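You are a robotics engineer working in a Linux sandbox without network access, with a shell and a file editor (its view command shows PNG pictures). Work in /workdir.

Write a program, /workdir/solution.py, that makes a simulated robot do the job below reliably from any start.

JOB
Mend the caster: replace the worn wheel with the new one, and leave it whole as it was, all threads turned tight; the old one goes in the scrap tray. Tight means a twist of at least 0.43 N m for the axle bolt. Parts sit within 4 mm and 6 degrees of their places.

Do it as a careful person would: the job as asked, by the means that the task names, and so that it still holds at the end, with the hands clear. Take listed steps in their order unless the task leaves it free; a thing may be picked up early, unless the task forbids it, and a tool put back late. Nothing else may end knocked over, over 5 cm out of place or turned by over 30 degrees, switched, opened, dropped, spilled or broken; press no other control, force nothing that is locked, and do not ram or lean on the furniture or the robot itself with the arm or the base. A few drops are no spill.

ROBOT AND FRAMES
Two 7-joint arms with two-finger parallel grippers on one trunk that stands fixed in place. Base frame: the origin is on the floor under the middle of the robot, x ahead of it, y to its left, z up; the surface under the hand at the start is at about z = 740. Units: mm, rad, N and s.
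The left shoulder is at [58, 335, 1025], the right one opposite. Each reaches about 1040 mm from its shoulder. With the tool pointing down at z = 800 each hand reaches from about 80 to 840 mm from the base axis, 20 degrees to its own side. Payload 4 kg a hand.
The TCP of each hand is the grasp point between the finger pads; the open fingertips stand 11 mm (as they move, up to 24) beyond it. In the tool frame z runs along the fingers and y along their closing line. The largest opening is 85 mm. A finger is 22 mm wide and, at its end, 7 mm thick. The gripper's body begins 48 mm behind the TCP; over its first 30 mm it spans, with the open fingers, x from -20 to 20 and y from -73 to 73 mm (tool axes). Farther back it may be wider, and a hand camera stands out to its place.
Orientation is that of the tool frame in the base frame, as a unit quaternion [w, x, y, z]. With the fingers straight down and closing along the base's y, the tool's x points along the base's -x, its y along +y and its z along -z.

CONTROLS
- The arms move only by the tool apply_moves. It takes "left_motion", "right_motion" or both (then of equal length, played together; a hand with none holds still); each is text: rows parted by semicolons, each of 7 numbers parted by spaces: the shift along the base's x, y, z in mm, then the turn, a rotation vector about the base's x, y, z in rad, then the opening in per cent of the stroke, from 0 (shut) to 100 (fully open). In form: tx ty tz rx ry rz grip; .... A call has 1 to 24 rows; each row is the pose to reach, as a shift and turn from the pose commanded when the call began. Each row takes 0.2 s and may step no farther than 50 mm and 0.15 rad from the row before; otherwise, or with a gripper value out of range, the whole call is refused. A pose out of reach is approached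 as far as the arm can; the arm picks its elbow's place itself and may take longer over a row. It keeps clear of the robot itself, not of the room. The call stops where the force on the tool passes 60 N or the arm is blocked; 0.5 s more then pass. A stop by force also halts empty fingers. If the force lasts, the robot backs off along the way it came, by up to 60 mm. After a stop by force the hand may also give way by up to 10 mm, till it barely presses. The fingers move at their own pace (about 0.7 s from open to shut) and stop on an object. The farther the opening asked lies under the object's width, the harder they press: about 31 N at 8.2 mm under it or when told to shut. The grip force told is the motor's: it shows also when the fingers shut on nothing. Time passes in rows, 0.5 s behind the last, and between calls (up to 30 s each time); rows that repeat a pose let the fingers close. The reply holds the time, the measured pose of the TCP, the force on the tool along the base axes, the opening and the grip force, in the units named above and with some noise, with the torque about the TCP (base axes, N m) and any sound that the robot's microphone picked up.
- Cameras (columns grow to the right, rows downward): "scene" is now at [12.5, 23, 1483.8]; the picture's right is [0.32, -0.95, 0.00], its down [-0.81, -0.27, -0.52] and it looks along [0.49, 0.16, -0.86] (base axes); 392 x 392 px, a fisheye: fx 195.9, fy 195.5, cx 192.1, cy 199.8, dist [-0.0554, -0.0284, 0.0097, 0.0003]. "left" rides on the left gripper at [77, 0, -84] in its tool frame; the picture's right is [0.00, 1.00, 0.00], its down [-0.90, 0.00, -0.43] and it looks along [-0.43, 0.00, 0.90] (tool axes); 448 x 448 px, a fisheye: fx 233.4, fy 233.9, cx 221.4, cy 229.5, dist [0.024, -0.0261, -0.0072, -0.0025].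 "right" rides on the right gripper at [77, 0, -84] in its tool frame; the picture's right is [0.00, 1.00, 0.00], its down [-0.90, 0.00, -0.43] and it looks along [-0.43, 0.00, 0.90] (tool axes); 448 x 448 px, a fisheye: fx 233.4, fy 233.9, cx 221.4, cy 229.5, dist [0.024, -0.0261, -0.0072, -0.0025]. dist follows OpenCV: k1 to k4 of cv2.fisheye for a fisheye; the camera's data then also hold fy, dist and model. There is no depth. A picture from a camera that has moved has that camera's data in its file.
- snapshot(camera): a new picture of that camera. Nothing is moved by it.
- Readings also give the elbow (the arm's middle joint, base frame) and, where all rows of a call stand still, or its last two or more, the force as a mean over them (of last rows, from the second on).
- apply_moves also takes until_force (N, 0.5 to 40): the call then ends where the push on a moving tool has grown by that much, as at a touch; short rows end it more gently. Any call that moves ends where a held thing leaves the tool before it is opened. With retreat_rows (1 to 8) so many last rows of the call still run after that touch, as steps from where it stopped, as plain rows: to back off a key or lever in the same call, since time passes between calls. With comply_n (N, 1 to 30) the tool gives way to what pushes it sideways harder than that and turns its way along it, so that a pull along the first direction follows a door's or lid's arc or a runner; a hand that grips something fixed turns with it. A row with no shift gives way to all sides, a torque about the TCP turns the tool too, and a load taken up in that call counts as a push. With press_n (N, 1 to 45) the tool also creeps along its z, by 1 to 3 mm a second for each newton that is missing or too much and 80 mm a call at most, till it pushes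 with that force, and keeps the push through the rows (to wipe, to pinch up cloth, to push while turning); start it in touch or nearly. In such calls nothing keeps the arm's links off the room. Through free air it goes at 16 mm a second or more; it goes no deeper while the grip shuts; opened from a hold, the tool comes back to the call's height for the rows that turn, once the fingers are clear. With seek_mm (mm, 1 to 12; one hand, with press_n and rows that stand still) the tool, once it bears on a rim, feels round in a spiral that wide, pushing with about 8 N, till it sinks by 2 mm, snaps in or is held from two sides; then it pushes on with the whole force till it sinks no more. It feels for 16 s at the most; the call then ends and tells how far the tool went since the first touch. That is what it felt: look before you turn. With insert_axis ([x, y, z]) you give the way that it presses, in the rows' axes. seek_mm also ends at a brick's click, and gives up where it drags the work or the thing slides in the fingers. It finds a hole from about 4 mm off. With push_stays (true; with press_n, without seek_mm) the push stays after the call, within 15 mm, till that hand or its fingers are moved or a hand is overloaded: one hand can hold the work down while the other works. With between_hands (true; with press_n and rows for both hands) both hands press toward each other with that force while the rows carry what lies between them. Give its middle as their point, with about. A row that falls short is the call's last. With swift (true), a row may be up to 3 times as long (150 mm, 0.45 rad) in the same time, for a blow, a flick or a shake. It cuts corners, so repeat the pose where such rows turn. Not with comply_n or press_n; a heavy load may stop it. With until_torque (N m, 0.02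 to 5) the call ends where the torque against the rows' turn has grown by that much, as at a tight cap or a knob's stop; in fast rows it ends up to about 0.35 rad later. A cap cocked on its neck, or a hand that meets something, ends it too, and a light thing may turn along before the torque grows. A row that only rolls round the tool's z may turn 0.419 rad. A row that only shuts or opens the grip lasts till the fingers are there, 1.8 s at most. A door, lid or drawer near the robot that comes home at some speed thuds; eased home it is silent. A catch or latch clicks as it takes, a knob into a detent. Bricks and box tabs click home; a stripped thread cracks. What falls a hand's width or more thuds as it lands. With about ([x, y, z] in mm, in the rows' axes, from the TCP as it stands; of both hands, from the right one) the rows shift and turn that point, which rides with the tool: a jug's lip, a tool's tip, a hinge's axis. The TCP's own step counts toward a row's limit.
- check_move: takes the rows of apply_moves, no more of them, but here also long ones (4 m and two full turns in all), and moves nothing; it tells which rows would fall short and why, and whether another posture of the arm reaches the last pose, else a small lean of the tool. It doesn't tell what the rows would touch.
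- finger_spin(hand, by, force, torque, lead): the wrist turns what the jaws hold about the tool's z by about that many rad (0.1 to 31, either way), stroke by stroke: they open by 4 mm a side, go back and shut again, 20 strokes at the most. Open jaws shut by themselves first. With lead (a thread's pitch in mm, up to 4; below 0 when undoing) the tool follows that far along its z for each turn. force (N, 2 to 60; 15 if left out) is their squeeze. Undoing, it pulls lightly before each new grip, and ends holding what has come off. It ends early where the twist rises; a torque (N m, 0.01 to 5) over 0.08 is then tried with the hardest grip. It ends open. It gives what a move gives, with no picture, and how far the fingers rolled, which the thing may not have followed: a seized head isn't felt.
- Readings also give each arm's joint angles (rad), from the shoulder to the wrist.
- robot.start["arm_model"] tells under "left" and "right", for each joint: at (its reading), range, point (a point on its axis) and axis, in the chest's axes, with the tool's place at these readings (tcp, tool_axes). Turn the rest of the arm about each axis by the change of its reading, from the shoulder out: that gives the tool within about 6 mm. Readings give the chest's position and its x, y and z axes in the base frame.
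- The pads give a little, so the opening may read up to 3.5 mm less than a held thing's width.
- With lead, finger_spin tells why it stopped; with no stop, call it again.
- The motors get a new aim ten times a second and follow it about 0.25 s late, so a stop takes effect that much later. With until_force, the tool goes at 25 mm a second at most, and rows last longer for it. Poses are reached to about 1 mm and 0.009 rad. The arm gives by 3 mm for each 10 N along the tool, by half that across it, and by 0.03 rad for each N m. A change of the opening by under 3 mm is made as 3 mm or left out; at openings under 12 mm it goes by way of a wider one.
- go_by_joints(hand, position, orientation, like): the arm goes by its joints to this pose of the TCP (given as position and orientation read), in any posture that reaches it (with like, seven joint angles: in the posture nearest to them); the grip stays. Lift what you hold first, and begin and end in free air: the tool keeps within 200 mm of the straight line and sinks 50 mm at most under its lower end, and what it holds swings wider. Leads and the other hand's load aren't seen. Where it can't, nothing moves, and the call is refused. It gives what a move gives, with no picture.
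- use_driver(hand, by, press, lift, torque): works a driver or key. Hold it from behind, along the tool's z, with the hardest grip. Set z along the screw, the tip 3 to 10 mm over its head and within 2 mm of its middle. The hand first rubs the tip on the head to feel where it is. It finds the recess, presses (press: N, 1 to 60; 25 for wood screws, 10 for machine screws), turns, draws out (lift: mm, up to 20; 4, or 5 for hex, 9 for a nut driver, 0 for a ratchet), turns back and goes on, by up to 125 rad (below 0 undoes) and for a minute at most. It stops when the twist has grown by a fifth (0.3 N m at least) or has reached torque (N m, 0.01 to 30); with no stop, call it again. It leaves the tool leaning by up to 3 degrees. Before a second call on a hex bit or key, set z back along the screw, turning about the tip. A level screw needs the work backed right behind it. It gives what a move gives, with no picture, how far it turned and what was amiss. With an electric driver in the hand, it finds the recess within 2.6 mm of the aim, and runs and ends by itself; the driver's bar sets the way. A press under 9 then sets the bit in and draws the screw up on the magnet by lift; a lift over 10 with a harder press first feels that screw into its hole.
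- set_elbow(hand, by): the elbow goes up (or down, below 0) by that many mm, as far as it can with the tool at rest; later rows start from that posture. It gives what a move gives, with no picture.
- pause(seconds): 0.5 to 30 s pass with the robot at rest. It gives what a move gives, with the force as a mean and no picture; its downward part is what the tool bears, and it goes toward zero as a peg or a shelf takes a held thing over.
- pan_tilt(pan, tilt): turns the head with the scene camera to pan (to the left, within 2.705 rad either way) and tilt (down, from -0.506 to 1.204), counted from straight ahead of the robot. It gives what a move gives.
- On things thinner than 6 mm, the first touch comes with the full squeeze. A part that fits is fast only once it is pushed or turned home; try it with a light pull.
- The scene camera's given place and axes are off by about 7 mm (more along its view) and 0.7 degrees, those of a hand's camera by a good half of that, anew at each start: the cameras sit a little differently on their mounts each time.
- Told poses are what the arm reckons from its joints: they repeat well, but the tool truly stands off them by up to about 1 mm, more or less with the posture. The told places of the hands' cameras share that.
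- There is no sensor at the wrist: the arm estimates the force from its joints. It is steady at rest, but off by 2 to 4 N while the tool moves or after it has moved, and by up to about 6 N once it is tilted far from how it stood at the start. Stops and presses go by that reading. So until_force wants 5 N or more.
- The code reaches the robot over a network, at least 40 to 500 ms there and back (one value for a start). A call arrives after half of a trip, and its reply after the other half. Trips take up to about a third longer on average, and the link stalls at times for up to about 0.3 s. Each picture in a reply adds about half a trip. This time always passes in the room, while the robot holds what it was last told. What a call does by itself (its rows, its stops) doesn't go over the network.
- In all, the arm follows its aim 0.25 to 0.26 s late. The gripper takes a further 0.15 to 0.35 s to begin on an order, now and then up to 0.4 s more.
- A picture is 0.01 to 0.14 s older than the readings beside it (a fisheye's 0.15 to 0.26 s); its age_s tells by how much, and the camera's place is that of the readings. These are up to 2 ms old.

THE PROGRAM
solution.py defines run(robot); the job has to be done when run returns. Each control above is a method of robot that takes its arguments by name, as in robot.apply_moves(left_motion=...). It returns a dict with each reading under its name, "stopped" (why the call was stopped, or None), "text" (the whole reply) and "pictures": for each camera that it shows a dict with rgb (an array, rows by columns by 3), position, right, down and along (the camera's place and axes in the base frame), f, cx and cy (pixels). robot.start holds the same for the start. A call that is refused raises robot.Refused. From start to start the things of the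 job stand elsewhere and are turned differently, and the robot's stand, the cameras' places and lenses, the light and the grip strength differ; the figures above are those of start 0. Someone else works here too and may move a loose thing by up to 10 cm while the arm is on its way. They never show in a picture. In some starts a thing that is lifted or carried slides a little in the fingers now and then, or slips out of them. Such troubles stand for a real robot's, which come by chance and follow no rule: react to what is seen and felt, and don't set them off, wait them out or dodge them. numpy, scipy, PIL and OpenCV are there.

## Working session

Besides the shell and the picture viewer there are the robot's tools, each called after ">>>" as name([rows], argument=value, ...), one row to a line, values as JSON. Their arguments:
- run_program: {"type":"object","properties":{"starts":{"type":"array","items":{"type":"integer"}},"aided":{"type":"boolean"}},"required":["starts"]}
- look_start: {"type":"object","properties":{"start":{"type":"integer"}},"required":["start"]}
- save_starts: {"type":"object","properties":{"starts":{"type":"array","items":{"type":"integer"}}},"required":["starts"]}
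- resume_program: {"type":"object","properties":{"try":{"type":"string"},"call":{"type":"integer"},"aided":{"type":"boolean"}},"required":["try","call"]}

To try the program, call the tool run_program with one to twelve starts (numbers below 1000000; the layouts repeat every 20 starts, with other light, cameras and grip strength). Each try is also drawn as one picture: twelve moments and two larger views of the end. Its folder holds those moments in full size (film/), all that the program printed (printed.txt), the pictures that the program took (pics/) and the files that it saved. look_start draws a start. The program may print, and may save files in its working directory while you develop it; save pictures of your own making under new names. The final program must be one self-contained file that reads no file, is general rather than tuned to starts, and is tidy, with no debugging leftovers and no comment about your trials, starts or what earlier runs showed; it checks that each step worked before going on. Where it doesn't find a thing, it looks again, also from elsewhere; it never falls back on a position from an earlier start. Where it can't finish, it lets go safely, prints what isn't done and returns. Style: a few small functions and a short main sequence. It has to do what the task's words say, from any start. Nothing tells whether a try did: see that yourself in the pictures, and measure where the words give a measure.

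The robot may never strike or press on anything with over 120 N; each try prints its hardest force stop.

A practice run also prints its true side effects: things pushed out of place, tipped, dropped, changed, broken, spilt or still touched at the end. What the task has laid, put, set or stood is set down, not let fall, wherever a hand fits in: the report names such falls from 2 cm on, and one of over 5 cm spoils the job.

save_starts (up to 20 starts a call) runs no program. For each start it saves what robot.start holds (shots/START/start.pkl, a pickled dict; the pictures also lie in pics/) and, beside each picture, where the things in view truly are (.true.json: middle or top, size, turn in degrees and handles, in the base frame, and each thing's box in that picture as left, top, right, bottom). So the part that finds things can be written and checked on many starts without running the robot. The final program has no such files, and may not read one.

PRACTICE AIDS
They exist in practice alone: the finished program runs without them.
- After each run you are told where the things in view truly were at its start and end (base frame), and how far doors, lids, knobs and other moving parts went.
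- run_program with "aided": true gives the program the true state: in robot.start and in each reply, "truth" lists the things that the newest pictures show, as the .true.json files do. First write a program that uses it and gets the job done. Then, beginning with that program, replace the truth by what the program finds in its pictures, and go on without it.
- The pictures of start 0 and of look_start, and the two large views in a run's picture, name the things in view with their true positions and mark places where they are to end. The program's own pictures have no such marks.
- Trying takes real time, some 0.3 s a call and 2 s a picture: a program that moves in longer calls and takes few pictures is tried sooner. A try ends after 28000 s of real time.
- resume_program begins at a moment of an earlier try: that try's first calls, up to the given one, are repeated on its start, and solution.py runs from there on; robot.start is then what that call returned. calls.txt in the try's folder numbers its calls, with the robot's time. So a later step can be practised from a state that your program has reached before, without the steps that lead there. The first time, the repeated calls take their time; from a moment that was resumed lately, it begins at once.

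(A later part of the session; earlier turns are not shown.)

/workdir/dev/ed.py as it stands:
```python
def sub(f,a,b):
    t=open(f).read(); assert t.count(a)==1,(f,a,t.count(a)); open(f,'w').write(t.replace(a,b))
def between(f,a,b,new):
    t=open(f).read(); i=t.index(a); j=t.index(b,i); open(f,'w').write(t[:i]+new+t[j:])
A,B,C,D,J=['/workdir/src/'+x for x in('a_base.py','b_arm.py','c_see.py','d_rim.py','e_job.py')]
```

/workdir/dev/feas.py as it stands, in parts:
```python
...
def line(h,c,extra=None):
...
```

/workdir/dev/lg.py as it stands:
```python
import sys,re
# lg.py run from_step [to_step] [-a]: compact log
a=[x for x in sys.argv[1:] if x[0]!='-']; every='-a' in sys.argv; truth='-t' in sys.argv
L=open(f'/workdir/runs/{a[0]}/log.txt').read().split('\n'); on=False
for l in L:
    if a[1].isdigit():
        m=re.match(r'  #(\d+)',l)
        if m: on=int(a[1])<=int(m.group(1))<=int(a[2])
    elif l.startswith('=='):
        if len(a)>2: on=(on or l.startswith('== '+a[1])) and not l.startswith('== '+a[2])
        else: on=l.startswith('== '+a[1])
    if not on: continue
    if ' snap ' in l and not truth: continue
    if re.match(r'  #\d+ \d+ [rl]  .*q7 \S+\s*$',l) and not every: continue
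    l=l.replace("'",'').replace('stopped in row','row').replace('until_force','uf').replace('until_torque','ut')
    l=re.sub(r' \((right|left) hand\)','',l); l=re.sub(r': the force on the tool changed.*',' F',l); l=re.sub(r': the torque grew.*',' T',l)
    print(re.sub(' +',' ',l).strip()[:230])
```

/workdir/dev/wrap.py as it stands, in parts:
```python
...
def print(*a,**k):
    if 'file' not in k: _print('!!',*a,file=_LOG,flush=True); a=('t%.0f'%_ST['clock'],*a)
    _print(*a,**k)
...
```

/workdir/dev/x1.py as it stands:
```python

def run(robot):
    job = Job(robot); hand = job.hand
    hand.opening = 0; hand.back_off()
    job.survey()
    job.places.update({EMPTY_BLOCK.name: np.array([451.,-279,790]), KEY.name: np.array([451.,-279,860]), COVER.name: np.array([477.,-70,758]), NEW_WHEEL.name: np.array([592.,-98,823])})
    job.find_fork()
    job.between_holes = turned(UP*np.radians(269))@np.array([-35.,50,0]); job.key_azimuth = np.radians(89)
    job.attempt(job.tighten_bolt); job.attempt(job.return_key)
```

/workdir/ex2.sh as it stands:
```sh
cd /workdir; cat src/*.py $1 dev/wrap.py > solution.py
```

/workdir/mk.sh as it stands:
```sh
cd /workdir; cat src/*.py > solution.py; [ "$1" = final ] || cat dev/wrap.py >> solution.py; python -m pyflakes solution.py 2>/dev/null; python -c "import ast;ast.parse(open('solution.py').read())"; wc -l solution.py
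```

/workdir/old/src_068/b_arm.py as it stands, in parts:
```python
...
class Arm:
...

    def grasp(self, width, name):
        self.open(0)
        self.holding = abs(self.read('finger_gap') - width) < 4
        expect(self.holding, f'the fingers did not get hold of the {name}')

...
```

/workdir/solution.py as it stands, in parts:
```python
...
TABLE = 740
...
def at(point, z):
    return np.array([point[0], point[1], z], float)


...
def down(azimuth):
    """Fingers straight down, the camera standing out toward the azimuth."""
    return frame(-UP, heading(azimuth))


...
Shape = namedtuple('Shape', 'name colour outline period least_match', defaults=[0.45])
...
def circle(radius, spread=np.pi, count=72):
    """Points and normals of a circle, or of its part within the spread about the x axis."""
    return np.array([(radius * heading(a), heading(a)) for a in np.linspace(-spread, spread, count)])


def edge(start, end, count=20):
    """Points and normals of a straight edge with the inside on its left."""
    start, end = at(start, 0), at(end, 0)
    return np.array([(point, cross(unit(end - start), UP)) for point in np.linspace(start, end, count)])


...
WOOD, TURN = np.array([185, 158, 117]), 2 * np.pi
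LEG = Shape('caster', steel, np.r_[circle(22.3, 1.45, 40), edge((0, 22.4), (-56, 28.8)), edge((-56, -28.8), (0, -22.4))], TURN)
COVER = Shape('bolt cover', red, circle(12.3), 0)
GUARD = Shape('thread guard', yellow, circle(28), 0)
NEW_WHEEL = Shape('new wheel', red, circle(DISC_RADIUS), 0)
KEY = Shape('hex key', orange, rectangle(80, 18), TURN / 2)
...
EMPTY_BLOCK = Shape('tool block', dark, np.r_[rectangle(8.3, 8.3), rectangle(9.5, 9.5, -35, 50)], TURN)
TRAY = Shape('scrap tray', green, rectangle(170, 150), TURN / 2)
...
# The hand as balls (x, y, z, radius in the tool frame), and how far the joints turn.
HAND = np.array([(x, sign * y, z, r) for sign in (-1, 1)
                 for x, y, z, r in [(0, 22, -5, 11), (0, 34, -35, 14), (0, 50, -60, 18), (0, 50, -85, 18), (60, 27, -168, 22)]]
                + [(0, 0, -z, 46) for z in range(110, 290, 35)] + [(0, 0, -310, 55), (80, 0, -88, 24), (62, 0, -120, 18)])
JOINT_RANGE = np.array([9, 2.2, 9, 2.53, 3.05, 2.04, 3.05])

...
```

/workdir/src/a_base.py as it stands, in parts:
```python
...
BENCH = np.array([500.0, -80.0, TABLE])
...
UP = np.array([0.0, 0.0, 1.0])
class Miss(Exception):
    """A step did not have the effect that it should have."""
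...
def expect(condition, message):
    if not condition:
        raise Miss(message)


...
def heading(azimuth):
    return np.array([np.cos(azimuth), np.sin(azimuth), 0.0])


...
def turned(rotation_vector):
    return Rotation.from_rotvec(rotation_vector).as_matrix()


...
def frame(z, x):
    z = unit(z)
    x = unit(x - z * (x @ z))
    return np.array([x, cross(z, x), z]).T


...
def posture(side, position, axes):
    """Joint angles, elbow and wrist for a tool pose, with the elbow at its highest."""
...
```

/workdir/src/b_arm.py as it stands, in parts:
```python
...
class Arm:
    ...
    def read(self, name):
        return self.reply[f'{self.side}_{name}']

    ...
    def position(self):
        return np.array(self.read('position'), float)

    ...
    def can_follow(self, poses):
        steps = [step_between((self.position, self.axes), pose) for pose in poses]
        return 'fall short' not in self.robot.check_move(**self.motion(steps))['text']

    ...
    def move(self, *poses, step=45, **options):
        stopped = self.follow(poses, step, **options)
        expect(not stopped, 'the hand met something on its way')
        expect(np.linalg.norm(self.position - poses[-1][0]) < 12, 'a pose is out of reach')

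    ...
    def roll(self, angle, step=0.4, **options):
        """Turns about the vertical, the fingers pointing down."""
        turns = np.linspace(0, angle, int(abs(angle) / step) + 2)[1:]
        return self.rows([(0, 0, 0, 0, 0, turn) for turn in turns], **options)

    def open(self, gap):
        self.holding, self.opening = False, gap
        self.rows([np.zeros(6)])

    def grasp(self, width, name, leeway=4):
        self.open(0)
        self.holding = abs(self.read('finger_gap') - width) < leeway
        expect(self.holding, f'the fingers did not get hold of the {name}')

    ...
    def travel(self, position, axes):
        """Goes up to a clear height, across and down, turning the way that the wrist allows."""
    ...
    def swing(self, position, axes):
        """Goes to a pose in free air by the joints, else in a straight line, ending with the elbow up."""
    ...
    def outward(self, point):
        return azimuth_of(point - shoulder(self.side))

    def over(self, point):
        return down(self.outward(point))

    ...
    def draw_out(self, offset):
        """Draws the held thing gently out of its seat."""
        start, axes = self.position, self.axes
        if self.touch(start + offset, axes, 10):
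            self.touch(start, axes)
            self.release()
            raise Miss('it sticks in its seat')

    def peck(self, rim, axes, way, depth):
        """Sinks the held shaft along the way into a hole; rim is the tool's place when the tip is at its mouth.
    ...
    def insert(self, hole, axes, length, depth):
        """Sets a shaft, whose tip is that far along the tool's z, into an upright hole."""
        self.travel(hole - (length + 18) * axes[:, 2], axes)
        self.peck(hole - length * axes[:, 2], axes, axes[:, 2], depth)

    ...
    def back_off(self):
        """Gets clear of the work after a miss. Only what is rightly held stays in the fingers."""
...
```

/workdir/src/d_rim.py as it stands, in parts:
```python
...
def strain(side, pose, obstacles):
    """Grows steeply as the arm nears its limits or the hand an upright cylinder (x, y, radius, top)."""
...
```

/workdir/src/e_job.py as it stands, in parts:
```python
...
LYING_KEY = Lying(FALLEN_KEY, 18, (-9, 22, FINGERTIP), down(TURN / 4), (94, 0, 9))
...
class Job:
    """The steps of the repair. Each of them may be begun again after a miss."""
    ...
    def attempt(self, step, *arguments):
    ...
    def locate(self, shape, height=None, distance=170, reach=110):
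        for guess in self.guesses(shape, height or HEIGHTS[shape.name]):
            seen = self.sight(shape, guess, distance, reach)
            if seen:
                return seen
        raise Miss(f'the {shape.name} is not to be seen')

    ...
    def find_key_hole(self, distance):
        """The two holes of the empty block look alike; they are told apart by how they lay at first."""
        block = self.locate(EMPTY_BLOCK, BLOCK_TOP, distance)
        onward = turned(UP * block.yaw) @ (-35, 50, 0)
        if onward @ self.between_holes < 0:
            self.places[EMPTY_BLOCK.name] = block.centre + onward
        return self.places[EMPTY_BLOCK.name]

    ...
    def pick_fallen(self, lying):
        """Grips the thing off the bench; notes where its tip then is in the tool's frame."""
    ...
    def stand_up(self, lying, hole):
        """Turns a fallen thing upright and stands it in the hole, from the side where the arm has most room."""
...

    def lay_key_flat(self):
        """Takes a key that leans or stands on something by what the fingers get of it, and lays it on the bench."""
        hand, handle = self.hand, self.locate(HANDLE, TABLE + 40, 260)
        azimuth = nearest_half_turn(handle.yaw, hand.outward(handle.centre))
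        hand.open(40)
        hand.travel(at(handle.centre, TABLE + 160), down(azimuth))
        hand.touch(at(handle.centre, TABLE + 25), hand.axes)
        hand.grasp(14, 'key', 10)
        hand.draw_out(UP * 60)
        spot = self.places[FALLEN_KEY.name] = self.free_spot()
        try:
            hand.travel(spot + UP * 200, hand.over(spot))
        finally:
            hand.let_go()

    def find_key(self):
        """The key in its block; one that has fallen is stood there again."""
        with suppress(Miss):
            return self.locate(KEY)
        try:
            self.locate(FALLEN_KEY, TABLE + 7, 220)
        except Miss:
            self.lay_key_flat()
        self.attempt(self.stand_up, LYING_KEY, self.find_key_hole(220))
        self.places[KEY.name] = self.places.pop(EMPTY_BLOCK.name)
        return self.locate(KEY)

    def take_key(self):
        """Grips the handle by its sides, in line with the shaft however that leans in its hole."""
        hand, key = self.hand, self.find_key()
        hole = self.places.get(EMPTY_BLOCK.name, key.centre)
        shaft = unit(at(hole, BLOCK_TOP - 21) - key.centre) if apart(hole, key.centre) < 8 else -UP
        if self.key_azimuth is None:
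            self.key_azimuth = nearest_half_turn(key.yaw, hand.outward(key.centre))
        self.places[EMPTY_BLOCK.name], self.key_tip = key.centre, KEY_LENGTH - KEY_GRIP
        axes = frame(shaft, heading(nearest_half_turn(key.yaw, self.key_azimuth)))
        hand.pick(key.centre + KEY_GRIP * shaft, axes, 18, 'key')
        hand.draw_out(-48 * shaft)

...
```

```bash
cd /workdir && python dev/lg.py 072_start410 stand_up -a 2>/dev/null | cut -c1-160 | head -34; grep -m1 "REFUSED go_by" runs/072_start410/log.txt | cut -c1-700; grep -m1 "fall short" runs/072_start410/log.txt | cut -c1-600; grep -m1 -B3 "REFUSED go_by" runs/071_start10/log.txt; tail -8 runs/071_start10/log.txt | cut -c1-400; tail -12 runs/072_start410/calls.txt | cut -c1-300
```

```text
== stand_up 1276
#292 1279 r [355.9 32.5 882.9] F[1 0 0] tz0.04 gap22.8 q7 -0.16
see fallen key [404.7 91.2 747.0] y168 g1.1 m0.73 s0.53
#295 1282 r [355.9 31.0 883.1] F[1 1 0] tz0.08 gap22.8 q7 -0.14
see fallen key [404.7 91.1 747.0] y168 g1.1 m0.70 s0.64
#298 1286 r [355.8 31.0 883.2] F[1 1 1] tz0.08 gap40.0 q7 -0.14
#299 1292 r [409.4 67.8 820.7] F[-0 -1 -0] tz0.04 gap40.0 q7 -2.38
#300 1293 r [409.6 68.0 786.5] F[-2 -0 -0] tz0.00 gap40.0 q7 -2.37
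#301 1297 r [408.4 67.9 762.2] F[-1 -0 -1] tz0.00 gap40.0 q7 -2.35 {uf: 5} row 16 F
#302 1298 r [408.6 67.9 763.4] F[-1 -0 -2] tz-0.02 gap40.0 q7 -2.35
#303 1299 r [408.8 68.1 763.9] F[-0 -0 -0] tz-0.01 gap20.0 q7 -2.35
#304 1301 r [408.8 67.3 793.3] F[-2 0 -2] tz0.06 gap20.0 q7 -2.37
#305 1306 r [489.9 -63.3 1139.9] F[-1 0 -2] tz0.02 gap20.0 q7 -0.27
#306 1308 r [500.2 -79.2 1140.2] F[-2 0 -2] tz-0.04 gap20.0 q7 0.00
REFUSED go_by_joints it found no way there; nothing moved {hand: right, position: [428.9275408093558, -269.1770130015464, 1012.7467601617437], orientation: [0.1
#307 check right hand would fall short: row 1 (row 1: joint 6 at its end (1 is at the shoulder); short by 210.0 mm and 2.705 rad; another posture of the arm rea
!! stand_up: the arm finds no way to a pose
REFUSED go_by_joints it found no way there; nothing moved {hand: right, position: [428.9275408093558, -269.1770130015464, 1012.7467601617437], orientation: [0.1
#308 check right hand would fall short: row 1 (row 1: joint 6 at its end (1 is at the shoulder); short by 210.0 mm and 2.705 rad; another posture of the arm rea
!! stand_up: the arm finds no way to a pose
REFUSED go_by_joints it found no way there; nothing moved {hand: right, position: [428.9275408093558, -269.1770130015464, 1012.7467601617437], orientation: [0.1
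#309 check right hand would fall short: row 1 (row 1: joint 6 at its end (1 is at the shoulder); short by 210.0 mm and 2.705 rad; another posture of the arm rea
!! stand_up: the arm finds no way to a pose
REFUSED go_by_joints it found no way there; nothing moved {hand: right, position: [428.9275408093558, -269.1770130015464, 1012.7467601617437], orientation: [0.1
#310 check right hand would fall short: row 1 (row 1: joint 6 at its end (1 is at the shoulder); short by 210.0 mm and 2.705 rad; another posture of the arm rea
!! stand_up: the arm finds no way to a pose
REFUSED go_by_joints it found no way there; nothing moved {hand: right, position: [428.9275408093558, -269.1770130015464, 1012.7467601617437], orientation: [0.1
#311 check right hand would fall short: row 1 (row 1: joint 6 at its end (1 is at the shoulder); short by 210.0 mm and 2.705 rad; another posture of the arm rea
!! stand_up: the arm finds no way to a pose
!! ~~~~~~~~~~~^^
File "solution.py", line 801, in find_key
self.attempt(self.stand_up, LYING_KEY, self.find_key_hole(220))
~~~~~~~~~~~~^^^^^^^^^^^^^^^^^^^^^^^^^^^^^^^^^^^^^^^^^^^^^^^^^^^
File "solution.py", line 1129, in _att
  REFUSED go_by_joints it found no way there; nothing moved {'hand': 'right', 'position': [428.9275408093558, -269.1770130015464, 1012.7467601617437], 'orientation': [0.15058433946987843, -0.15058433946987837, 0.6908866453380181, -0.6908866453380181], 'like': [0.9589834115257009, 0.8319686554698332, -7.509030787881717e-17, 1.9623269578886715, 1.0674485981466046, 1.7436532175469157, 1.873543789847382]}
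  #307 check right hand would fall short: row 1 (row 1: joint 6 at its end (1 is at the shoulder); short by 210.0 mm and 2.705 rad; another posture of the arm reac
  #13 41 r go_by_joints [380.2 -469.1 1174.7] F[-1 3 0] tz-0.14 gap0.0 q7 0.01   
  #14 42 r  [380.2 -469.0 1174.4] F[-1 3 0] tz-0.14 gap0.0 q7 0.01   
  #15 45 r  [499.8 -79.2 1140.1] F[-1 2 1] tz-0.05 gap0.0 q7 -0.13   
  #16 51 r go_by_joints [480.0 111.9 1016.9] F[-1 1 3] tz0.09 gap0.0 q7 0.47   
  #17 check every row is in reach
  #18 56 r go_by_joints [380.0 -469.1 1175.1] F[-2 2 2] tz-0.12 gap0.0 q7 0.01   
!! ['fallen key s4.7 az-60 ok follow=True', 'fallen bolt s0.3 az-2 ok follow=True']
!! end
567 1292.6 s apply_moves
568 1296.6 s apply_moves
569 1297.6 s apply_moves
570 1299.1 s apply_moves
571 1300.7 s apply_moves
572 1306.2 s apply_moves
573 1307.6 s apply_moves
574 1308.1 s check_move
575 1308.7 s check_move
576 1309.4 s check_move
577 1309.9 s check_move
578 1310.5 s check_move
```

```bash
cd /workdir && grep "go_by" runs/071_start10/log.txt | cut -c1-200; grep -m1 "fall short" runs/072_start410/log.txt | cut -c150-900; cat > dev/x2.py <<'E'
def run(robot):
    job = Job(robot); hand = job.hand
    hand.opening = 0; hand.holding = True
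    h = np.array([451., -279, 790]); lying = LYING_KEY
    tip = np.array([-22., 103, 13.5])
    out = []
    home = (hand.position, hand.axes)
    for az in (2.0, 2.1, 2.2, 2.3, 1.9, 1.8, 4.1):
        axes = frame(heading(az), -UP) @ lying.axes
        p = h - axes @ tip + UP * 120
        for like in (True, False):
            try:
                hand.reply = robot.go_by_joints(hand='right', position=p.tolist(), orientation=np.roll(Rotation.from_matrix(axes).as_quat(), 1).tolist(), **({'like':posture('right', p, axes)[0].tolist()} if like else {}))
                out.append('%.1f %s ok %s %s' % (az, like, np.round(hand.read('joint angles'), 1), np.round(hand.read('elbow'))))
                hand.swing(*home)
                break
            except robot.Refused as e:
                out.append('%.1f %s REFUSED' % (az, like))
    print('\n'.join(out))
E
sh ex2.sh dev/x2.py
```

```text
  #1 8 l go_by_joints [379.9 469.0 1174.8] F[-1 1 2] tz0.33 gap85.1 q7 0.02   
  #2 15 r go_by_joints [379.7 -468.7 1175.5] F[-2 2 1] tz-0.32 gap85.1 q7 0.01   
  #11 35 r go_by_joints [424.2 -276.5 1012.5] F[-1 2 1] tz-0.22 gap0.0 q7 1.80   
  #13 41 r go_by_joints [380.2 -469.1 1174.7] F[-1 3 0] tz-0.14 gap0.0 q7 0.01   
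  #16 51 r go_by_joints [480.0 111.9 1016.9] F[-1 1 3] tz0.09 gap0.0 q7 0.47   
  #18 56 r go_by_joints [380.0 -469.1 1175.1] F[-2 2 2] tz-0.12 gap0.0 q7 0.01   
f the arm reac
```

>>> resume_program(try="runs/072_start410", call=573, aided=true)

```text
start 410: the program ran to its end; ended at 1323 s after 14 calls; force stops 0; side effects: caster key is still touched; picture: runs/073_start410/film.png
truly, at the start (base frame, mm): caster holder middle [550.0, 102.0, 799.0], turned -104.0 degrees; new wheel middle [592.0, -98.0, 809.0], turned -125.0 degrees; thread guard middle [497.0, 115.0, 834.0], turned -104.0 degrees; bolt cover middle [497.0, 115.0, 863.0], turned -104.0 degrees; worn wheel middle [497.0, 115.0, 826.0], turned -104.0 degrees; scrap tray top [510.0, 330.0, 744.0], turned -90.0 degrees; scrap tray middle [510.0, 330.0, 760.0], turned -90.0 degrees; hex key middle [451.0, -280.0, 804.0], turned -92.0 degrees; leaflet middle [810.0, 225.0, 873.0], turned -84.0 degrees; tool block middle [471.0, -270.0, 765.0], turned -92.0 degrees; wheel stand middle [592.0, -98.0, 770.0], turned -125.0 degrees
truly, at the end (base frame, mm): caster holder middle [550.0, 102.0, 799.0], turned -103.0 degrees; new wheel middle [498.0, 114.0, 826.0], turned -105.0 degrees; thread guard middle [497.0, 114.0, 834.0], turned -91.0 degrees; axle bolt middle [496.0, 114.0, 827.0], turned 111.0 degrees; bolt cover middle [477.0, -70.0, 749.0], turned -152.0 degrees; worn wheel middle [504.0, 316.0, 758.0], turned -75.0 degrees; scrap tray top [510.0, 330.0, 744.0], turned -90.0 degrees; hex key middle [510.0, -127.0, 1123.0], turned -150.0 degrees; wheel stand middle [592.0, -97.0, 770.0], turned -125.0 degrees; tool block middle [472.0, -270.0, 765.0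], turned -92.0 degrees
t1323 2.0 True REFUSED
2.0 False REFUSED
2.1 True REFUSED
2.1 False REFUSED
2.2 True REFUSED
2.2 False REFUSED
2.3 True REFUSED
2.3 False REFUSED
1.9 True REFUSED
1.9 False REFUSED
1.8 True REFUSED
1.8 False REFUSED
4.1 True ok [-0.8  0.8 -0.   2.3 -1.4  1.6  1.5] [ 262. -543. 1326.]
t1323 end
```

```bash
cd /workdir && python - <<'E'
import sys; sys.path.insert(0,'dev')
from ed import *
between(B,"    def swing(self, position, axes):","    def outward(self, point):",'''    def go_by_joints(self, position, axes):
        """Goes to a pose in free air, ending with the elbow up; tells whether the arm found a way there."""
        try:
            self.reply = self.robot.go_by_joints(
                hand=self.side, position=position.tolist(),
                orientation=np.roll(Rotation.from_matrix(axes).as_quat(), 1).tolist(),
                like=posture(self.side, position, axes)[0].tolist())
        except self.robot.Refused:
            return False
        return True

    def swing(self, position, axes):
        """Goes to a pose in free air by the joints, else in a straight line."""
        if not self.go_by_joints(position, axes):
            expect(self.can_follow([(position, axes)]), 'the arm finds no way to a pose')
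            self.move((position, axes))
            self.reply = self.robot.set_elbow(hand=self.side, by=300)
        expect(np.linalg.norm(self.position - position) < 12, 'a pose is out of reach')

''')
between(J,"    def stand_up(self, lying, hole):","    # ------------------------------------------------------------ the cover",'''    def stand_up(self, lying, hole):
        """Turns a fallen thing upright and stands it in the hole, from the side where the arm has most room."""
        def effort(axes):
            return sum(strain(hand.side, (hole + UP * rise - axes @ (self.fallen_tip + UP * back), axes), obstacles)
                       for rise, back in ((120, 0), (-30, 0), (-30, 45)))

        hand, obstacles = self.hand, np.array(self.obstacles())
        if not hand.holding:
            self.pick_fallen(lying)
            hand.travel(BENCH + UP * 400, hand.over(BENCH))
        sides = [frame(heading(azimuth), -UP) @ lying.axes for azimuth in np.arange(0, TURN, 0.1)]
        for axes in sorted(sides, key=effort)[:16]:
            rim = hole - axes @ self.fallen_tip
            if hand.go_by_joints(rim + UP * 120, axes):
                hand.peck(rim, axes, -UP, 25)
                return hand.back_off()
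        raise Miss('the arm finds no way to the hole')

''')
E
sh ex2.sh dev/x1.py
```

```text
(no output)
```

>>> resume_program(try="runs/068_start410", call=267, aided=true)

```text
start 410: the program ran to its end; ended at 1286 s after 285 calls; force stops 0; side effects: none; picture: runs/074_start410/film.png
truly, at the start (base frame, mm): caster holder middle [550.0, 102.0, 799.0], turned -104.0 degrees; new wheel middle [592.0, -98.0, 809.0], turned -125.0 degrees; thread guard middle [497.0, 115.0, 834.0], turned -104.0 degrees; bolt cover middle [497.0, 115.0, 863.0], turned -104.0 degrees; worn wheel middle [497.0, 115.0, 826.0], turned -104.0 degrees; scrap tray top [510.0, 330.0, 744.0], turned -90.0 degrees; scrap tray middle [510.0, 330.0, 760.0], turned -90.0 degrees; hex key middle [451.0, -280.0, 804.0], turned -92.0 degrees; leaflet middle [810.0, 225.0, 873.0], turned -84.0 degrees; tool block middle [471.0, -270.0, 765.0], turned -92.0 degrees; wheel stand middle [592.0, -98.0, 770.0], turned -125.0 degrees
truly, at the end (base frame, mm): caster holder middle [549.0, 101.0, 799.0], turned -103.0 degrees; new wheel middle [498.0, 113.0, 826.0], turned -108.0 degrees; thread guard middle [497.0, 114.0, 834.0], turned -93.0 degrees; axle bolt middle [496.0, 113.0, 827.0], turned 112.0 degrees; bolt cover middle [477.0, -70.0, 749.0], turned -152.0 degrees; worn wheel middle [504.0, 316.0, 758.0], turned -75.0 degrees; scrap tray top [510.0, 330.0, 744.0], turned -90.0 degrees; hex key middle [372.0, 95.0, 749.0], turned 77.0 degrees; wheel stand middle [592.0, -97.0, 770.0], turned -125.0 degrees; scrap tray middle [510.0, 330.0, 760.0], turned -90.0 degrees; tool block middle [472.0, -270.0, 765.0], turned -92.0 degrees; leaflet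 middle [810.0, 225.0, 873.0], turned -84.0 degrees
t868 tighten_bolt: it sticks in its seat
t967 tighten_bolt: it sticks in its seat
t1073 tighten_bolt: it sticks in its seat
t1180 tighten_bolt: it sticks in its seat
t1285 tighten_bolt: it sticks in its seat
t1286 ry: _run(_Robot(robot))
         ~~~~^^^^^^^^^^^^^^^
  File "solution.py", line 1109, in run
    job.attempt(job.tighten_bolt); job.attempt(job.return_key)
    ~~~~~~~~~~~^^^^^^^^^^^^^^^^^^
  File "solution.py", line 1138, in _att
    _l('== %s %.0f'%(step.__name__,_ST['clock'])); return _attempt(self,step,*a)
                                                          ~~~~~~~~^^^^^^^^^^^^^^
  File "solution.py", line 610, in attempt
    raise GiveUp(step.__name__)
<run_path>.GiveUp: tighten_bolt

t1286 end
```

```bash
cd /workdir && python dev/lg.py 074_start410 tighten_bolt -a 2>/dev/null | grep -A9 -m1 "see handle" | cut -c1-150; python dev/lg.py 074_start410 tighten_bolt -a | grep -B12 -m1 "sticks" | cut -c1-150;  python - <<'E'
import sys; sys.path.insert(0,'dev')
from ed import *
sub(J,"hand.draw_out(UP * 60)","hand.draw_out(UP * 20 + 50 * self.front)")
E
sh ex2.sh dev/x1.py
```

```text
see handle of the key [454.1 68.0 780.0] y72 g0.3 m0.87 s0.82
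#52 846 r [398.9 14.1 955.2] F[-0 -0 -1] tz-0.05 gap32.0 q7 -0.25
see handle of the key [448.6 68.1 780.0] y74 g-0.1 m0.98 s0.80
#55 849 r [399.2 13.8 955.6] F[-0 -0 -1] tz-0.04 gap40.0 q7 -0.25
#56 851 r [449.1 68.6 900.5] F[0 -0 0] tz-0.07 gap40.0 q7 0.19
#57 856 r [448.6 67.3 822.2] F[-0 -0 1] tz-0.01 gap40.0 q7 0.15 {uf: 5} row 22 F
#58 858 r [449.0 67.8 822.3] F[-0 -1 2] tz-0.02 gap6.8 q7 0.15
#59 862 r [449.0 68.0 870.6] F[-1 -1 -2] tz0.02 gap6.8 q7 0.19 {uf: 10} row 16 F
#60 866 r [448.5 67.3 822.9] F[0 0 0] tz-0.04 gap6.8 q7 0.15 {uf: 5}
#61 867 r [448.3 67.2 822.9] F[-0 -0 0] tz-0.05 gap22.8 q7 0.15
#49 842 r [403.2 -120.8 1146.2] F[-0 -0 -2] tz0.01 gap32.0 q7 -0.62
see handle of the key [454.1 68.0 780.0] y72 g0.3 m0.87 s0.82
#52 846 r [398.9 14.1 955.2] F[-0 -0 -1] tz-0.05 gap32.0 q7 -0.25
see handle of the key [448.6 68.1 780.0] y74 g-0.1 m0.98 s0.80
#55 849 r [399.2 13.8 955.6] F[-0 -0 -1] tz-0.04 gap40.0 q7 -0.25
#56 851 r [449.1 68.6 900.5] F[0 -0 0] tz-0.07 gap40.0 q7 0.19
#57 856 r [448.6 67.3 822.2] F[-0 -0 1] tz-0.01 gap40.0 q7 0.15 {uf: 5} row 22 F
#58 858 r [449.0 67.8 822.3] F[-0 -1 2] tz-0.02 gap6.8 q7 0.15
#59 862 r [449.0 68.0 870.6] F[-1 -1 -2] tz0.02 gap6.8 q7 0.19 {uf: 10} row 16 F
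#60 866 r [448.5 67.3 822.9] F[0 0 0] tz-0.04 gap6.8 q7 0.15 {uf: 5}
#61 867 r [448.3 67.2 822.9] F[-0 -0 0] tz-0.05 gap22.8 q7 0.15
#62 868 r [448.5 66.9 862.7] F[1 -0 -1] tz-0.03 gap22.8 q7 0.18
!! tighten_bolt: it sticks in its seat
```

>>> resume_program(try="runs/068_start410", call=267, aided=true)

```text
start 410: the program ran to its end; ended at 1275 s after 289 calls; force stops 0; side effects: none; picture: runs/075_start410/film.png
truly, at the start (base frame, mm): caster holder middle [550.0, 102.0, 799.0], turned -104.0 degrees; new wheel middle [592.0, -98.0, 809.0], turned -125.0 degrees; thread guard middle [497.0, 115.0, 834.0], turned -104.0 degrees; bolt cover middle [497.0, 115.0, 863.0], turned -104.0 degrees; worn wheel middle [497.0, 115.0, 826.0], turned -104.0 degrees; scrap tray top [510.0, 330.0, 744.0], turned -90.0 degrees; scrap tray middle [510.0, 330.0, 760.0], turned -90.0 degrees; hex key middle [451.0, -280.0, 804.0], turned -92.0 degrees; leaflet middle [810.0, 225.0, 873.0], turned -84.0 degrees; tool block middle [471.0, -270.0, 765.0], turned -92.0 degrees; wheel stand middle [592.0, -98.0, 770.0], turned -125.0 degrees
truly, at the end (base frame, mm): caster holder middle [550.0, 102.0, 799.0], turned -104.0 degrees; new wheel middle [499.0, 116.0, 826.0], turned -104.0 degrees; thread guard middle [498.0, 115.0, 834.0], turned -95.0 degrees; axle bolt middle [497.0, 115.0, 827.0], turned 111.0 degrees; bolt cover middle [477.0, -70.0, 749.0], turned -152.0 degrees; worn wheel middle [504.0, 316.0, 758.0], turned -75.0 degrees; scrap tray top [510.0, 330.0, 744.0], turned -90.0 degrees; hex key middle [414.0, 80.0, 796.0], turned 73.0 degrees; scrap tray middle [510.0, 330.0, 760.0], turned -90.0 degrees; wheel stand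 middle [592.0, -97.0, 770.0], turned -125.0 degrees; tool block middle [472.0, -270.0, 765.0], turned -92.0 degrees; leaflet middle [810.0, 225.0, 873.0], turned -84.0 degrees
t860 tighten_bolt: it slipped out of the fingers
t966 tighten_bolt: the fingers did not get hold of the key
t1065 tighten_bolt: the fingers did not get hold of the key
t1168 tighten_bolt: the fingers did not get hold of the key
t1272 tighten_bolt: the fingers did not get hold of the key
t1275 ry: _run(_Robot(robot))
         ~~~~^^^^^^^^^^^^^^^
  File "solution.py", line 1109, in run
    job.attempt(job.tighten_bolt); job.attempt(job.return_key)
    ~~~~~~~~~~~^^^^^^^^^^^^^^^^^^
  File "solution.py", line 1138, in _att
    _l('== %s %.0f'%(step.__name__,_ST['clock'])); return _attempt(self,step,*a)
                                                          ~~~~~~~~^^^^^^^^^^^^^^
  File "solution.py", line 610, in attempt
    raise GiveUp(step.__name__)
<run_path>.GiveUp: tighten_bolt

t1275 end
```

```bash
cd /workdir && python - <<'E'
import sys,re; sys.path.insert(0,'dev')
from ed import *
between(J,"    def lay_key_flat(self):","    def take_key(self):",'''    def find_key(self):
        """The key in its block; one that has fallen is stood there again."""
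        with suppress(Miss):
            return self.locate(KEY)
        self.attempt(self.stand_up, LYING_KEY, self.find_key_hole(220))
        self.places[KEY.name] = self.places.pop(EMPTY_BLOCK.name)
        return self.locate(KEY)

''')
sub(B,"def grasp(self, width, name, leeway=4):","def grasp(self, width, name):")
sub(B,"- width) < leeway","- width) < 4")
t=open(C).read(); t=re.sub(r"HANDLE = Shape.*\n","",t); open(C,'w').write(t)
E
grep -n "HANDLE\|leeway" src/*; diff <(cat old/src_068/*.py) <(cat src/*.py) | head -120; cat > dev/x2.py <<'E'
def run(robot):
    job = Job(robot); hand = job.hand
    hand.opening = 0; hand.holding = True
    job.places.update({LEG.name: np.array([497.,115,854]), TRAY.name: np.array([510.,330,780]), EMPTY_BLOCK.name: np.array([451.,-279,790]), KEY.name: np.array([451.,-279,860]), COVER.name: np.array([477.,-70,758]), NEW_WHEEL.name: np.array([592.,-98,823])})
    job.front = heading(np.radians(166)); job.fallen_tip = np.array([-22., 103, 13.5])
    job.between_holes = turned(UP*np.radians(269))@np.array([-35.,50,0]); job.key_azimuth = np.radians(89)
    job.attempt(job.stand_up, LYING_KEY, np.array([451.,-279,790]))
    job.places.pop(EMPTY_BLOCK.name)
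    job.attempt(job.tighten_bolt); job.attempt(job.return_key)
E
sh ex2.sh dev/x2.py
```

```text
128c128
<         self.holding, self.last_held = False, self.position
---
>         self.holding = False
150d149
<             self.last_held = self.position
225,226c224,225
<     def swing(self, position, axes):
<         """Goes to a pose in free air by the joints, else in a straight line, ending with the elbow up."""
---
>     def go_by_joints(self, position, axes):
>         """Goes to a pose in free air, ending with the elbow up; tells whether the arm found a way there."""
232a232,237
>             return False
>         return True
> 
>     def swing(self, position, axes):
>         """Goes to a pose in free air by the joints, else in a straight line."""
>         if not self.go_by_joints(position, axes):
674c679
<         """A bare place on the bench, well away from everything, for the cover to wait."""
---
>         """A bare place on the bench, well away from everything, to lay something down."""
677c682,683
<         room = np.minimum(room, np.linalg.norm(points - at(self.places[KEY.name], TABLE), axis=2) - 70)
---
>         for shape in (KEY, COVER):
>             room = np.minimum(room, np.linalg.norm(points - at(self.places[shape.name], TABLE), axis=2) - 70)
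699d704
<         self.places[lying.shape.name] = hand.last_held
713a719,722
>         def effort(axes):
>             return sum(strain(hand.side, (hole + UP * rise - axes @ (self.fallen_tip + UP * back), axes), obstacles)
>                        for rise, back in ((120, 0), (-30, 0), (-30, 45)))
> 
717,725c726,733
<             hand.travel(at(hole, TABLE + 240), hand.over(hole))
<         choices = [frame(heading(azimuth), -UP) @ lying.axes for azimuth in np.arange(0, TURN, 0.1)]
<         axes = min(choices, key=lambda axes: sum(
<             strain(hand.side, (hole + UP * rise - axes @ (self.fallen_tip + UP * back), axes), obstacles)
<             for rise, back in ((120, 0), (-30, 0), (-30, 45))))
<         rim = hole - axes @ self.fallen_tip
<         hand.swing(rim + UP * 120, axes)
<         hand.peck(rim, axes, -UP, 25)
<         hand.back_off()
---
>             hand.travel(BENCH + UP * 400, hand.over(BENCH))
>         sides = [frame(heading(azimuth), -UP) @ lying.axes for azimuth in np.arange(0, TURN, 0.1)]
>         for axes in sorted(sides, key=effort)[:16]:
>             rim = hole - axes @ self.fallen_tip
>             if hand.go_by_joints(rim + UP * 120, axes):
>                 hand.peck(rim, axes, -UP, 25)
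>                 return hand.back_off()
>         raise Miss('the arm finds no way to the hole')
779,783c787,788
<         try:
<             return self.locate(KEY)
<         except Miss:
<             self.attempt(self.stand_up, LYING_KEY, self.find_key_hole(220))
<             self.places[KEY.name] = self.places.pop(EMPTY_BLOCK.name)
---
>         """The key in its block; one that has fallen is stood there again."""
>         with suppress(Miss):
784a790,792
>         self.attempt(self.stand_up, LYING_KEY, self.find_key_hole(220))
>         self.places[KEY.name] = self.places.pop(EMPTY_BLOCK.name)
>         return self.locate(KEY)
```

>>> resume_program(try="runs/072_start410", call=573, aided=true)

```text
start 410: the program ran to its end; ended at 2178 s after 451 calls; force stops 0; side effects: caster key is still touched; picture: runs/076_start410/film.png
truly, at the start (base frame, mm): caster holder middle [550.0, 102.0, 799.0], turned -104.0 degrees; new wheel middle [592.0, -98.0, 809.0], turned -125.0 degrees; thread guard middle [497.0, 115.0, 834.0], turned -104.0 degrees; bolt cover middle [497.0, 115.0, 863.0], turned -104.0 degrees; worn wheel middle [497.0, 115.0, 826.0], turned -104.0 degrees; scrap tray top [510.0, 330.0, 744.0], turned -90.0 degrees; scrap tray middle [510.0, 330.0, 760.0], turned -90.0 degrees; hex key middle [451.0, -280.0, 804.0], turned -92.0 degrees; leaflet middle [810.0, 225.0, 873.0], turned -84.0 degrees; tool block middle [471.0, -270.0, 765.0], turned -92.0 degrees; wheel stand middle [592.0, -98.0, 770.0], turned -125.0 degrees
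truly, at the end (base frame, mm): caster holder middle [549.0, 101.0, 799.0], turned -103.0 degrees; new wheel middle [498.0, 114.0, 826.0], turned -105.0 degrees; thread guard middle [497.0, 114.0, 834.0], turned -91.0 degrees; axle bolt middle [496.0, 114.0, 827.0], turned 111.0 degrees; bolt cover middle [477.0, -70.0, 749.0], turned -152.0 degrees; worn wheel middle [504.0, 316.0, 758.0], turned -75.0 degrees; scrap tray top [510.0, 330.0, 744.0], turned -90.0 degrees; hex key middle [497.0, 122.0, 950.0], turned -76.0 degrees; scrap tray middle [510.0, 330.0, 760.0], turned -90.0 degrees; wheel stand middle [592.0, -97.0, 770.0], turned -125.0 degrees; leaflet middle [810.0, 225.0, 873.0], turned -84.0 degrees
t1600 tighten_bolt: the key does not turn the bolt tight
t1748 tighten_bolt: the key does not turn the bolt tight
t1892 tighten_bolt: the key does not turn the bolt tight
t2039 tighten_bolt: the key does not turn the bolt tight
t2177 tighten_bolt: the key does not turn the bolt tight
t2177 ry: _run(_Robot(robot))
         ~~~~^^^^^^^^^^^^^^^
  File "solution.py", line 1089, in run
    job.attempt(job.tighten_bolt); job.attempt(job.return_key)
    ~~~~~~~~~~~^^^^^^^^^^^^^^^^^^
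  File "solution.py", line 1118, in _att
    _l('== %s %.0f'%(step.__name__,_ST['clock'])); return _attempt(self,step,*a)
                                                          ~~~~~~~~^^^^^^^^^^^^^^
  File "solution.py", line 609, in attempt
    raise GiveUp(step.__name__)
<run_path>.GiveUp: tighten_bolt

t2177 end
```

```bash
cd /workdir && python dev/lg.py 076_start410 tighten_bolt -t 2>/dev/null | cut -c1-170 | head -48; grep -n "see caster" runs/068_start410/log.txt | tail -3
```

```text
== tighten_bolt 1430
#73 snap er holder [550 102 799] y-103 t0; new wheel [498 114 826] y-105 t0; ead guard [497 114 834] y-91 t0; axle bolt [496 114 827] y111 t0; olt cover [477 -70 749] y-1
see hex key [454.8 -279.7 860.0] y150 g-0.3 m0.96 s0.82
#78 1445 r [454.2 -279.7 842.7] F[1 1 -0] tz0.04 gap36.0 q7 2.02 {uf: 8}
#80 1450 r [454.6 -279.7 890.4] F[-1 0 -2] tz0.12 gap17.6 q7 2.09 {uf: 10}
#83 snap er holder [550 102 799] y-103 t0; new wheel [498 114 826] y-105 t0; ead guard [497 114 834] y-91 t0; axle bolt [496 114 827] y111 t0; olt cover [477 -70 749] y-1
see caster [495.9 120.8 854.0] y167 g1.0 m0.92 s0.96
#85 1461 r [513.4 116.9 947.9] F[-1 0 -1] tz0.04 gap17.6 q7 -0.09 {uf: 5} row 9 F
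#89 1468 r [495.9 120.5 956.1] F[-1 1 -0] tz0.07 gap17.6 q7 1.85 {uf: 5} row 4 F
#90 1474 r [495.7 121.2 948.0] F[0 2 3] tz0.02 gap17.6 q7 -0.82 {press_n: 4, ut: 0.3}
#91 1477 r [498.8 122.6 948.1] F[4 5 0] tz0.15 gap17.6 q7 -2.19 {ut: 0.3}
#93 1479 r [495.9 120.1 956.3] F[-0 1 -2] tz0.09 gap17.6 q7 -2.14 {uf: 7}
#97 snap er holder [550 102 799] y-103 t0; new wheel [498 114 826] y-105 t0; ead guard [497 114 834] y-91 t0; axle bolt [496 114 827] y111 t0; olt cover [477 -70 749] y-1
see caster [496.2 120.8 854.0] y167 g1.1 m0.90 s0.95
#99 1491 r [514.1 116.4 948.2] F[0 0 0] tz0.12 gap17.6 q7 -0.15 {uf: 5} row 9 F
#103 1497 r [495.1 121.4 955.1] F[-2 0 1] tz0.11 gap17.6 q7 1.87 {uf: 5} row 4 F
#104 1503 r [497.5 121.4 951.7] F[1 2 2] tz0.09 gap17.6 q7 -0.79 {press_n: 4, ut: 0.3}
#105 1506 r [500.7 120.8 951.8] F[7 4 -1] tz0.07 gap17.6 q7 -2.17 {ut: 0.3}
#107 1509 r [496.1 120.3 960.0] F[0 0 1] tz0.07 gap17.6 q7 -2.12 {uf: 7}
#111 snap er holder [550 101 799] y-103 t0; new wheel [498 114 826] y-105 t0; ead guard [497 114 834] y-91 t0; axle bolt [496 114 827] y111 t0; olt cover [477 -70 749] y-
see caster [496.3 120.8 854.0] y167 g1.1 m0.91 s0.91
#113 1520 r [513.8 116.7 951.8] F[-1 0 0] tz0.11 gap17.6 q7 -0.12 {uf: 5} row 8 F
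#117 1527 r [495.7 121.1 959.9] F[1 0 0] tz0.06 gap17.6 q7 1.88 {uf: 5} row 4 F
#118 1532 r [496.6 121.9 951.8] F[0 2 2] tz0.00 gap17.6 q7 -0.80 {press_n: 4, ut: 0.3}
#119 1536 r [499.0 122.4 951.7] F[3 4 1] tz0.14 gap17.6 q7 -2.17 {ut: 0.3}
#121 1539 r [496.2 120.4 959.9] F[-0 0 -0] tz0.10 gap17.6 q7 -2.13 {uf: 7}
#125 snap er holder [550 101 799] y-103 t0; new wheel [498 114 826] y-105 t0; ead guard [497 114 834] y-91 t0; axle bolt [496 114 827] y111 t0; olt cover [477 -70 749] y-
see caster [496.2 120.7 854.0] y167 g1.0 m0.90 s0.94
#127 1550 r [514.0 116.4 951.6] F[-1 -1 1] tz0.10 gap17.6 q7 -0.12 {uf: 5} row 9 F
#131 1557 r [496.2 120.8 959.9] F[-0 1 0] tz0.05 gap17.6 q7 1.88 {uf: 5} row 4 F
#132 1563 r [496.9 121.6 951.7] F[-0 2 0] tz0.18 gap17.6 q7 -0.79 {press_n: 4, ut: 0.3}
#133 1566 r [499.1 122.1 951.7] F[4 4 0] tz0.10 gap17.6 q7 -2.17 {ut: 0.3}
#135 1568 r [495.3 120.5 960.2] F[-0 0 -1] tz0.10 gap17.6 q7 -2.12 {uf: 7}
#139 snap er holder [550 101 799] y-103 t0; new wheel [498 114 826] y-105 t0; ead guard [497 114 834] y-91 t0; axle bolt [496 114 827] y111 t0; olt cover [477 -70 749] y-
see caster [496.5 120.9 854.0] y167 g1.2 m0.90 s0.94
#141 1580 r [513.7 116.5 951.7] F[-0 0 1] tz0.03 gap17.6 q7 -0.12 {uf: 5} row 8 F
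#146 1588 r [496.3 120.4 959.9] F[-0 -1 0] tz0.12 gap17.6 q7 1.89 {uf: 5} row 4 F
#147 1593 r [496.4 121.9 951.7] F[-2 0 3] tz0.06 gap17.6 q7 -0.79 {press_n: 4, ut: 0.3}
#148 1596 r [499.2 122.7 951.8] F[4 5 2] tz0.13 gap17.6 q7 -2.17 {ut: 0.3}
#150 1599 r [496.8 121.0 961.6] F[-2 2 -1] tz0.13 gap17.6 q7 -2.11 {uf: 7}
!! tighten_bolt: the key does not turn the bolt tight
#154 snap er holder [550 101 799] y-103 t0; new wheel [498 114 826] y-105 t0; ead guard [497 114 834] y-91 t0; axle bolt [496 114 827] y111 t0; olt cover [477 -70 749] y-
see caster [496.1 120.6 854.0] y167 g1.0 m0.91 s0.95
#156 1610 r [512.9 116.0 951.8] F[-0 -0 0] tz0.16 gap17.6 q7 -0.12 {uf: 5} row 8 F
#160 1617 r [495.9 120.5 965.1] F[-1 1 -0] tz0.19 gap17.6 q7 1.89 {uf: 5} row 3 F
#161 1623 r [496.7 121.6 957.0] F[-1 3 2] tz0.16 gap17.6 q7 -0.80 {press_n: 4, ut: 0.3}
#162 1626 r [499.5 121.5 957.2] F[3 4 0] tz-0.03 gap17.6 q7 -2.17 {ut: 0.3}
#164 1628 r [496.5 120.0 965.9] F[-1 0 -0] tz0.00 gap17.6 q7 -2.13 {uf: 7}
231:    see caster [496.9 116.2 854.0] y167 g0.6 m0.91 s0.97
248:    see caster [497.1 116.4 854.0] y166 g0.8 m0.93 s0.97
260:    see caster [497.0 116.2 854.0] y166 g0.6 m0.91 s0.96
```

```bash
cd /workdir && python - <<'E'
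import sys,re; sys.path.insert(0,'dev')
from ed import *
sub(J,'''        """A bare place on the bench, well away from everything, to lay something down."""''','''        """A bare place on the bench, well away from everything, for the cover to wait."""''')
sub(J,'''        for shape in (KEY, COVER):
            room = np.minimum(room, np.linalg.norm(points - at(self.places[shape.name], TABLE), axis=2) - 70)
''','''        room = np.minimum(room, np.linalg.norm(points - at(self.places[KEY.name], TABLE), axis=2) - 70)
''')
sub(C,'''LEG = Shape('caster', steel, np.r_[circle(22.3, 1.45, 40), edge((0, 22.4), (-56, 28.8)), edge((-56, -28.8), (0, -22.4))], TURN)
''','''LEG_OUTLINE = np.r_[circle(22.3, 1.45, 40), edge((0, 22.4), (-56, 28.8)), edge((-56, -28.8), (0, -22.4))]
LEG = Shape('caster', steel, LEG_OUTLINE, TURN)
''')
between(D,"HAND = np.array(","JOINT_RANGE",'''PAIRS = [(0, 22, -5, 11), (0, 34, -35, 14), (0, 50, -60, 18), (0, 50, -85, 18), (60, 27, -168, 22)]
HAND = np.array([(x, sign * y, z, r) for sign in (-1, 1) for x, y, z, r in PAIRS]
                + [(0, 0, -z, 46) for z in range(110, 290, 35)]
                + [(0, 0, -310, 55), (80, 0, -88, 24), (62, 0, -120, 18)])
''')
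E
sh mk.sh final; awk 'length>120{print FILENAME": "FNR": "length}' solution.py; grep -n "#" solution.py | grep -v "# ----" ; python - <<'E'
import ast,re
t=open('/workdir/solution.py').read(); m=ast.parse(t)
names=set()
for n in ast.walk(m):
    if isinstance(n,(ast.FunctionDef,ast.ClassDef)): names.add(n.name)
    if isinstance(n,ast.Name) and isinstance(n.ctx,ast.Store): names.add(n.id)
    if isinstance(n,ast.Attribute) and isinstance(n.ctx,ast.Store): names.add(n.attr)
print([n for n in names if len(re.findall(r'\b'+n+r'\b',t))<2])
print(sorted([(n.end_lineno-n.lineno+1,n.name) for n in ast.walk(m) if isinstance(n,ast.FunctionDef)])[-8:])
E
```

```text
1081 solution.py
15:# Heights in the base frame and sizes of the parts, in mm.
517:# The hand as balls (x, y, z, radius in the tool frame), and how far the joints turn.
587:# How a thing that lies on the bench along x is gripped, and where its tip is.
[]
[(17, '__init__'), (17, 'stand_up'), (18, 'find'), (18, 'scrap_worn_wheel'), (18, 'stroke'), (19, 'run'), (21, 'fit_new_wheel'), (21, 'spin')]
```

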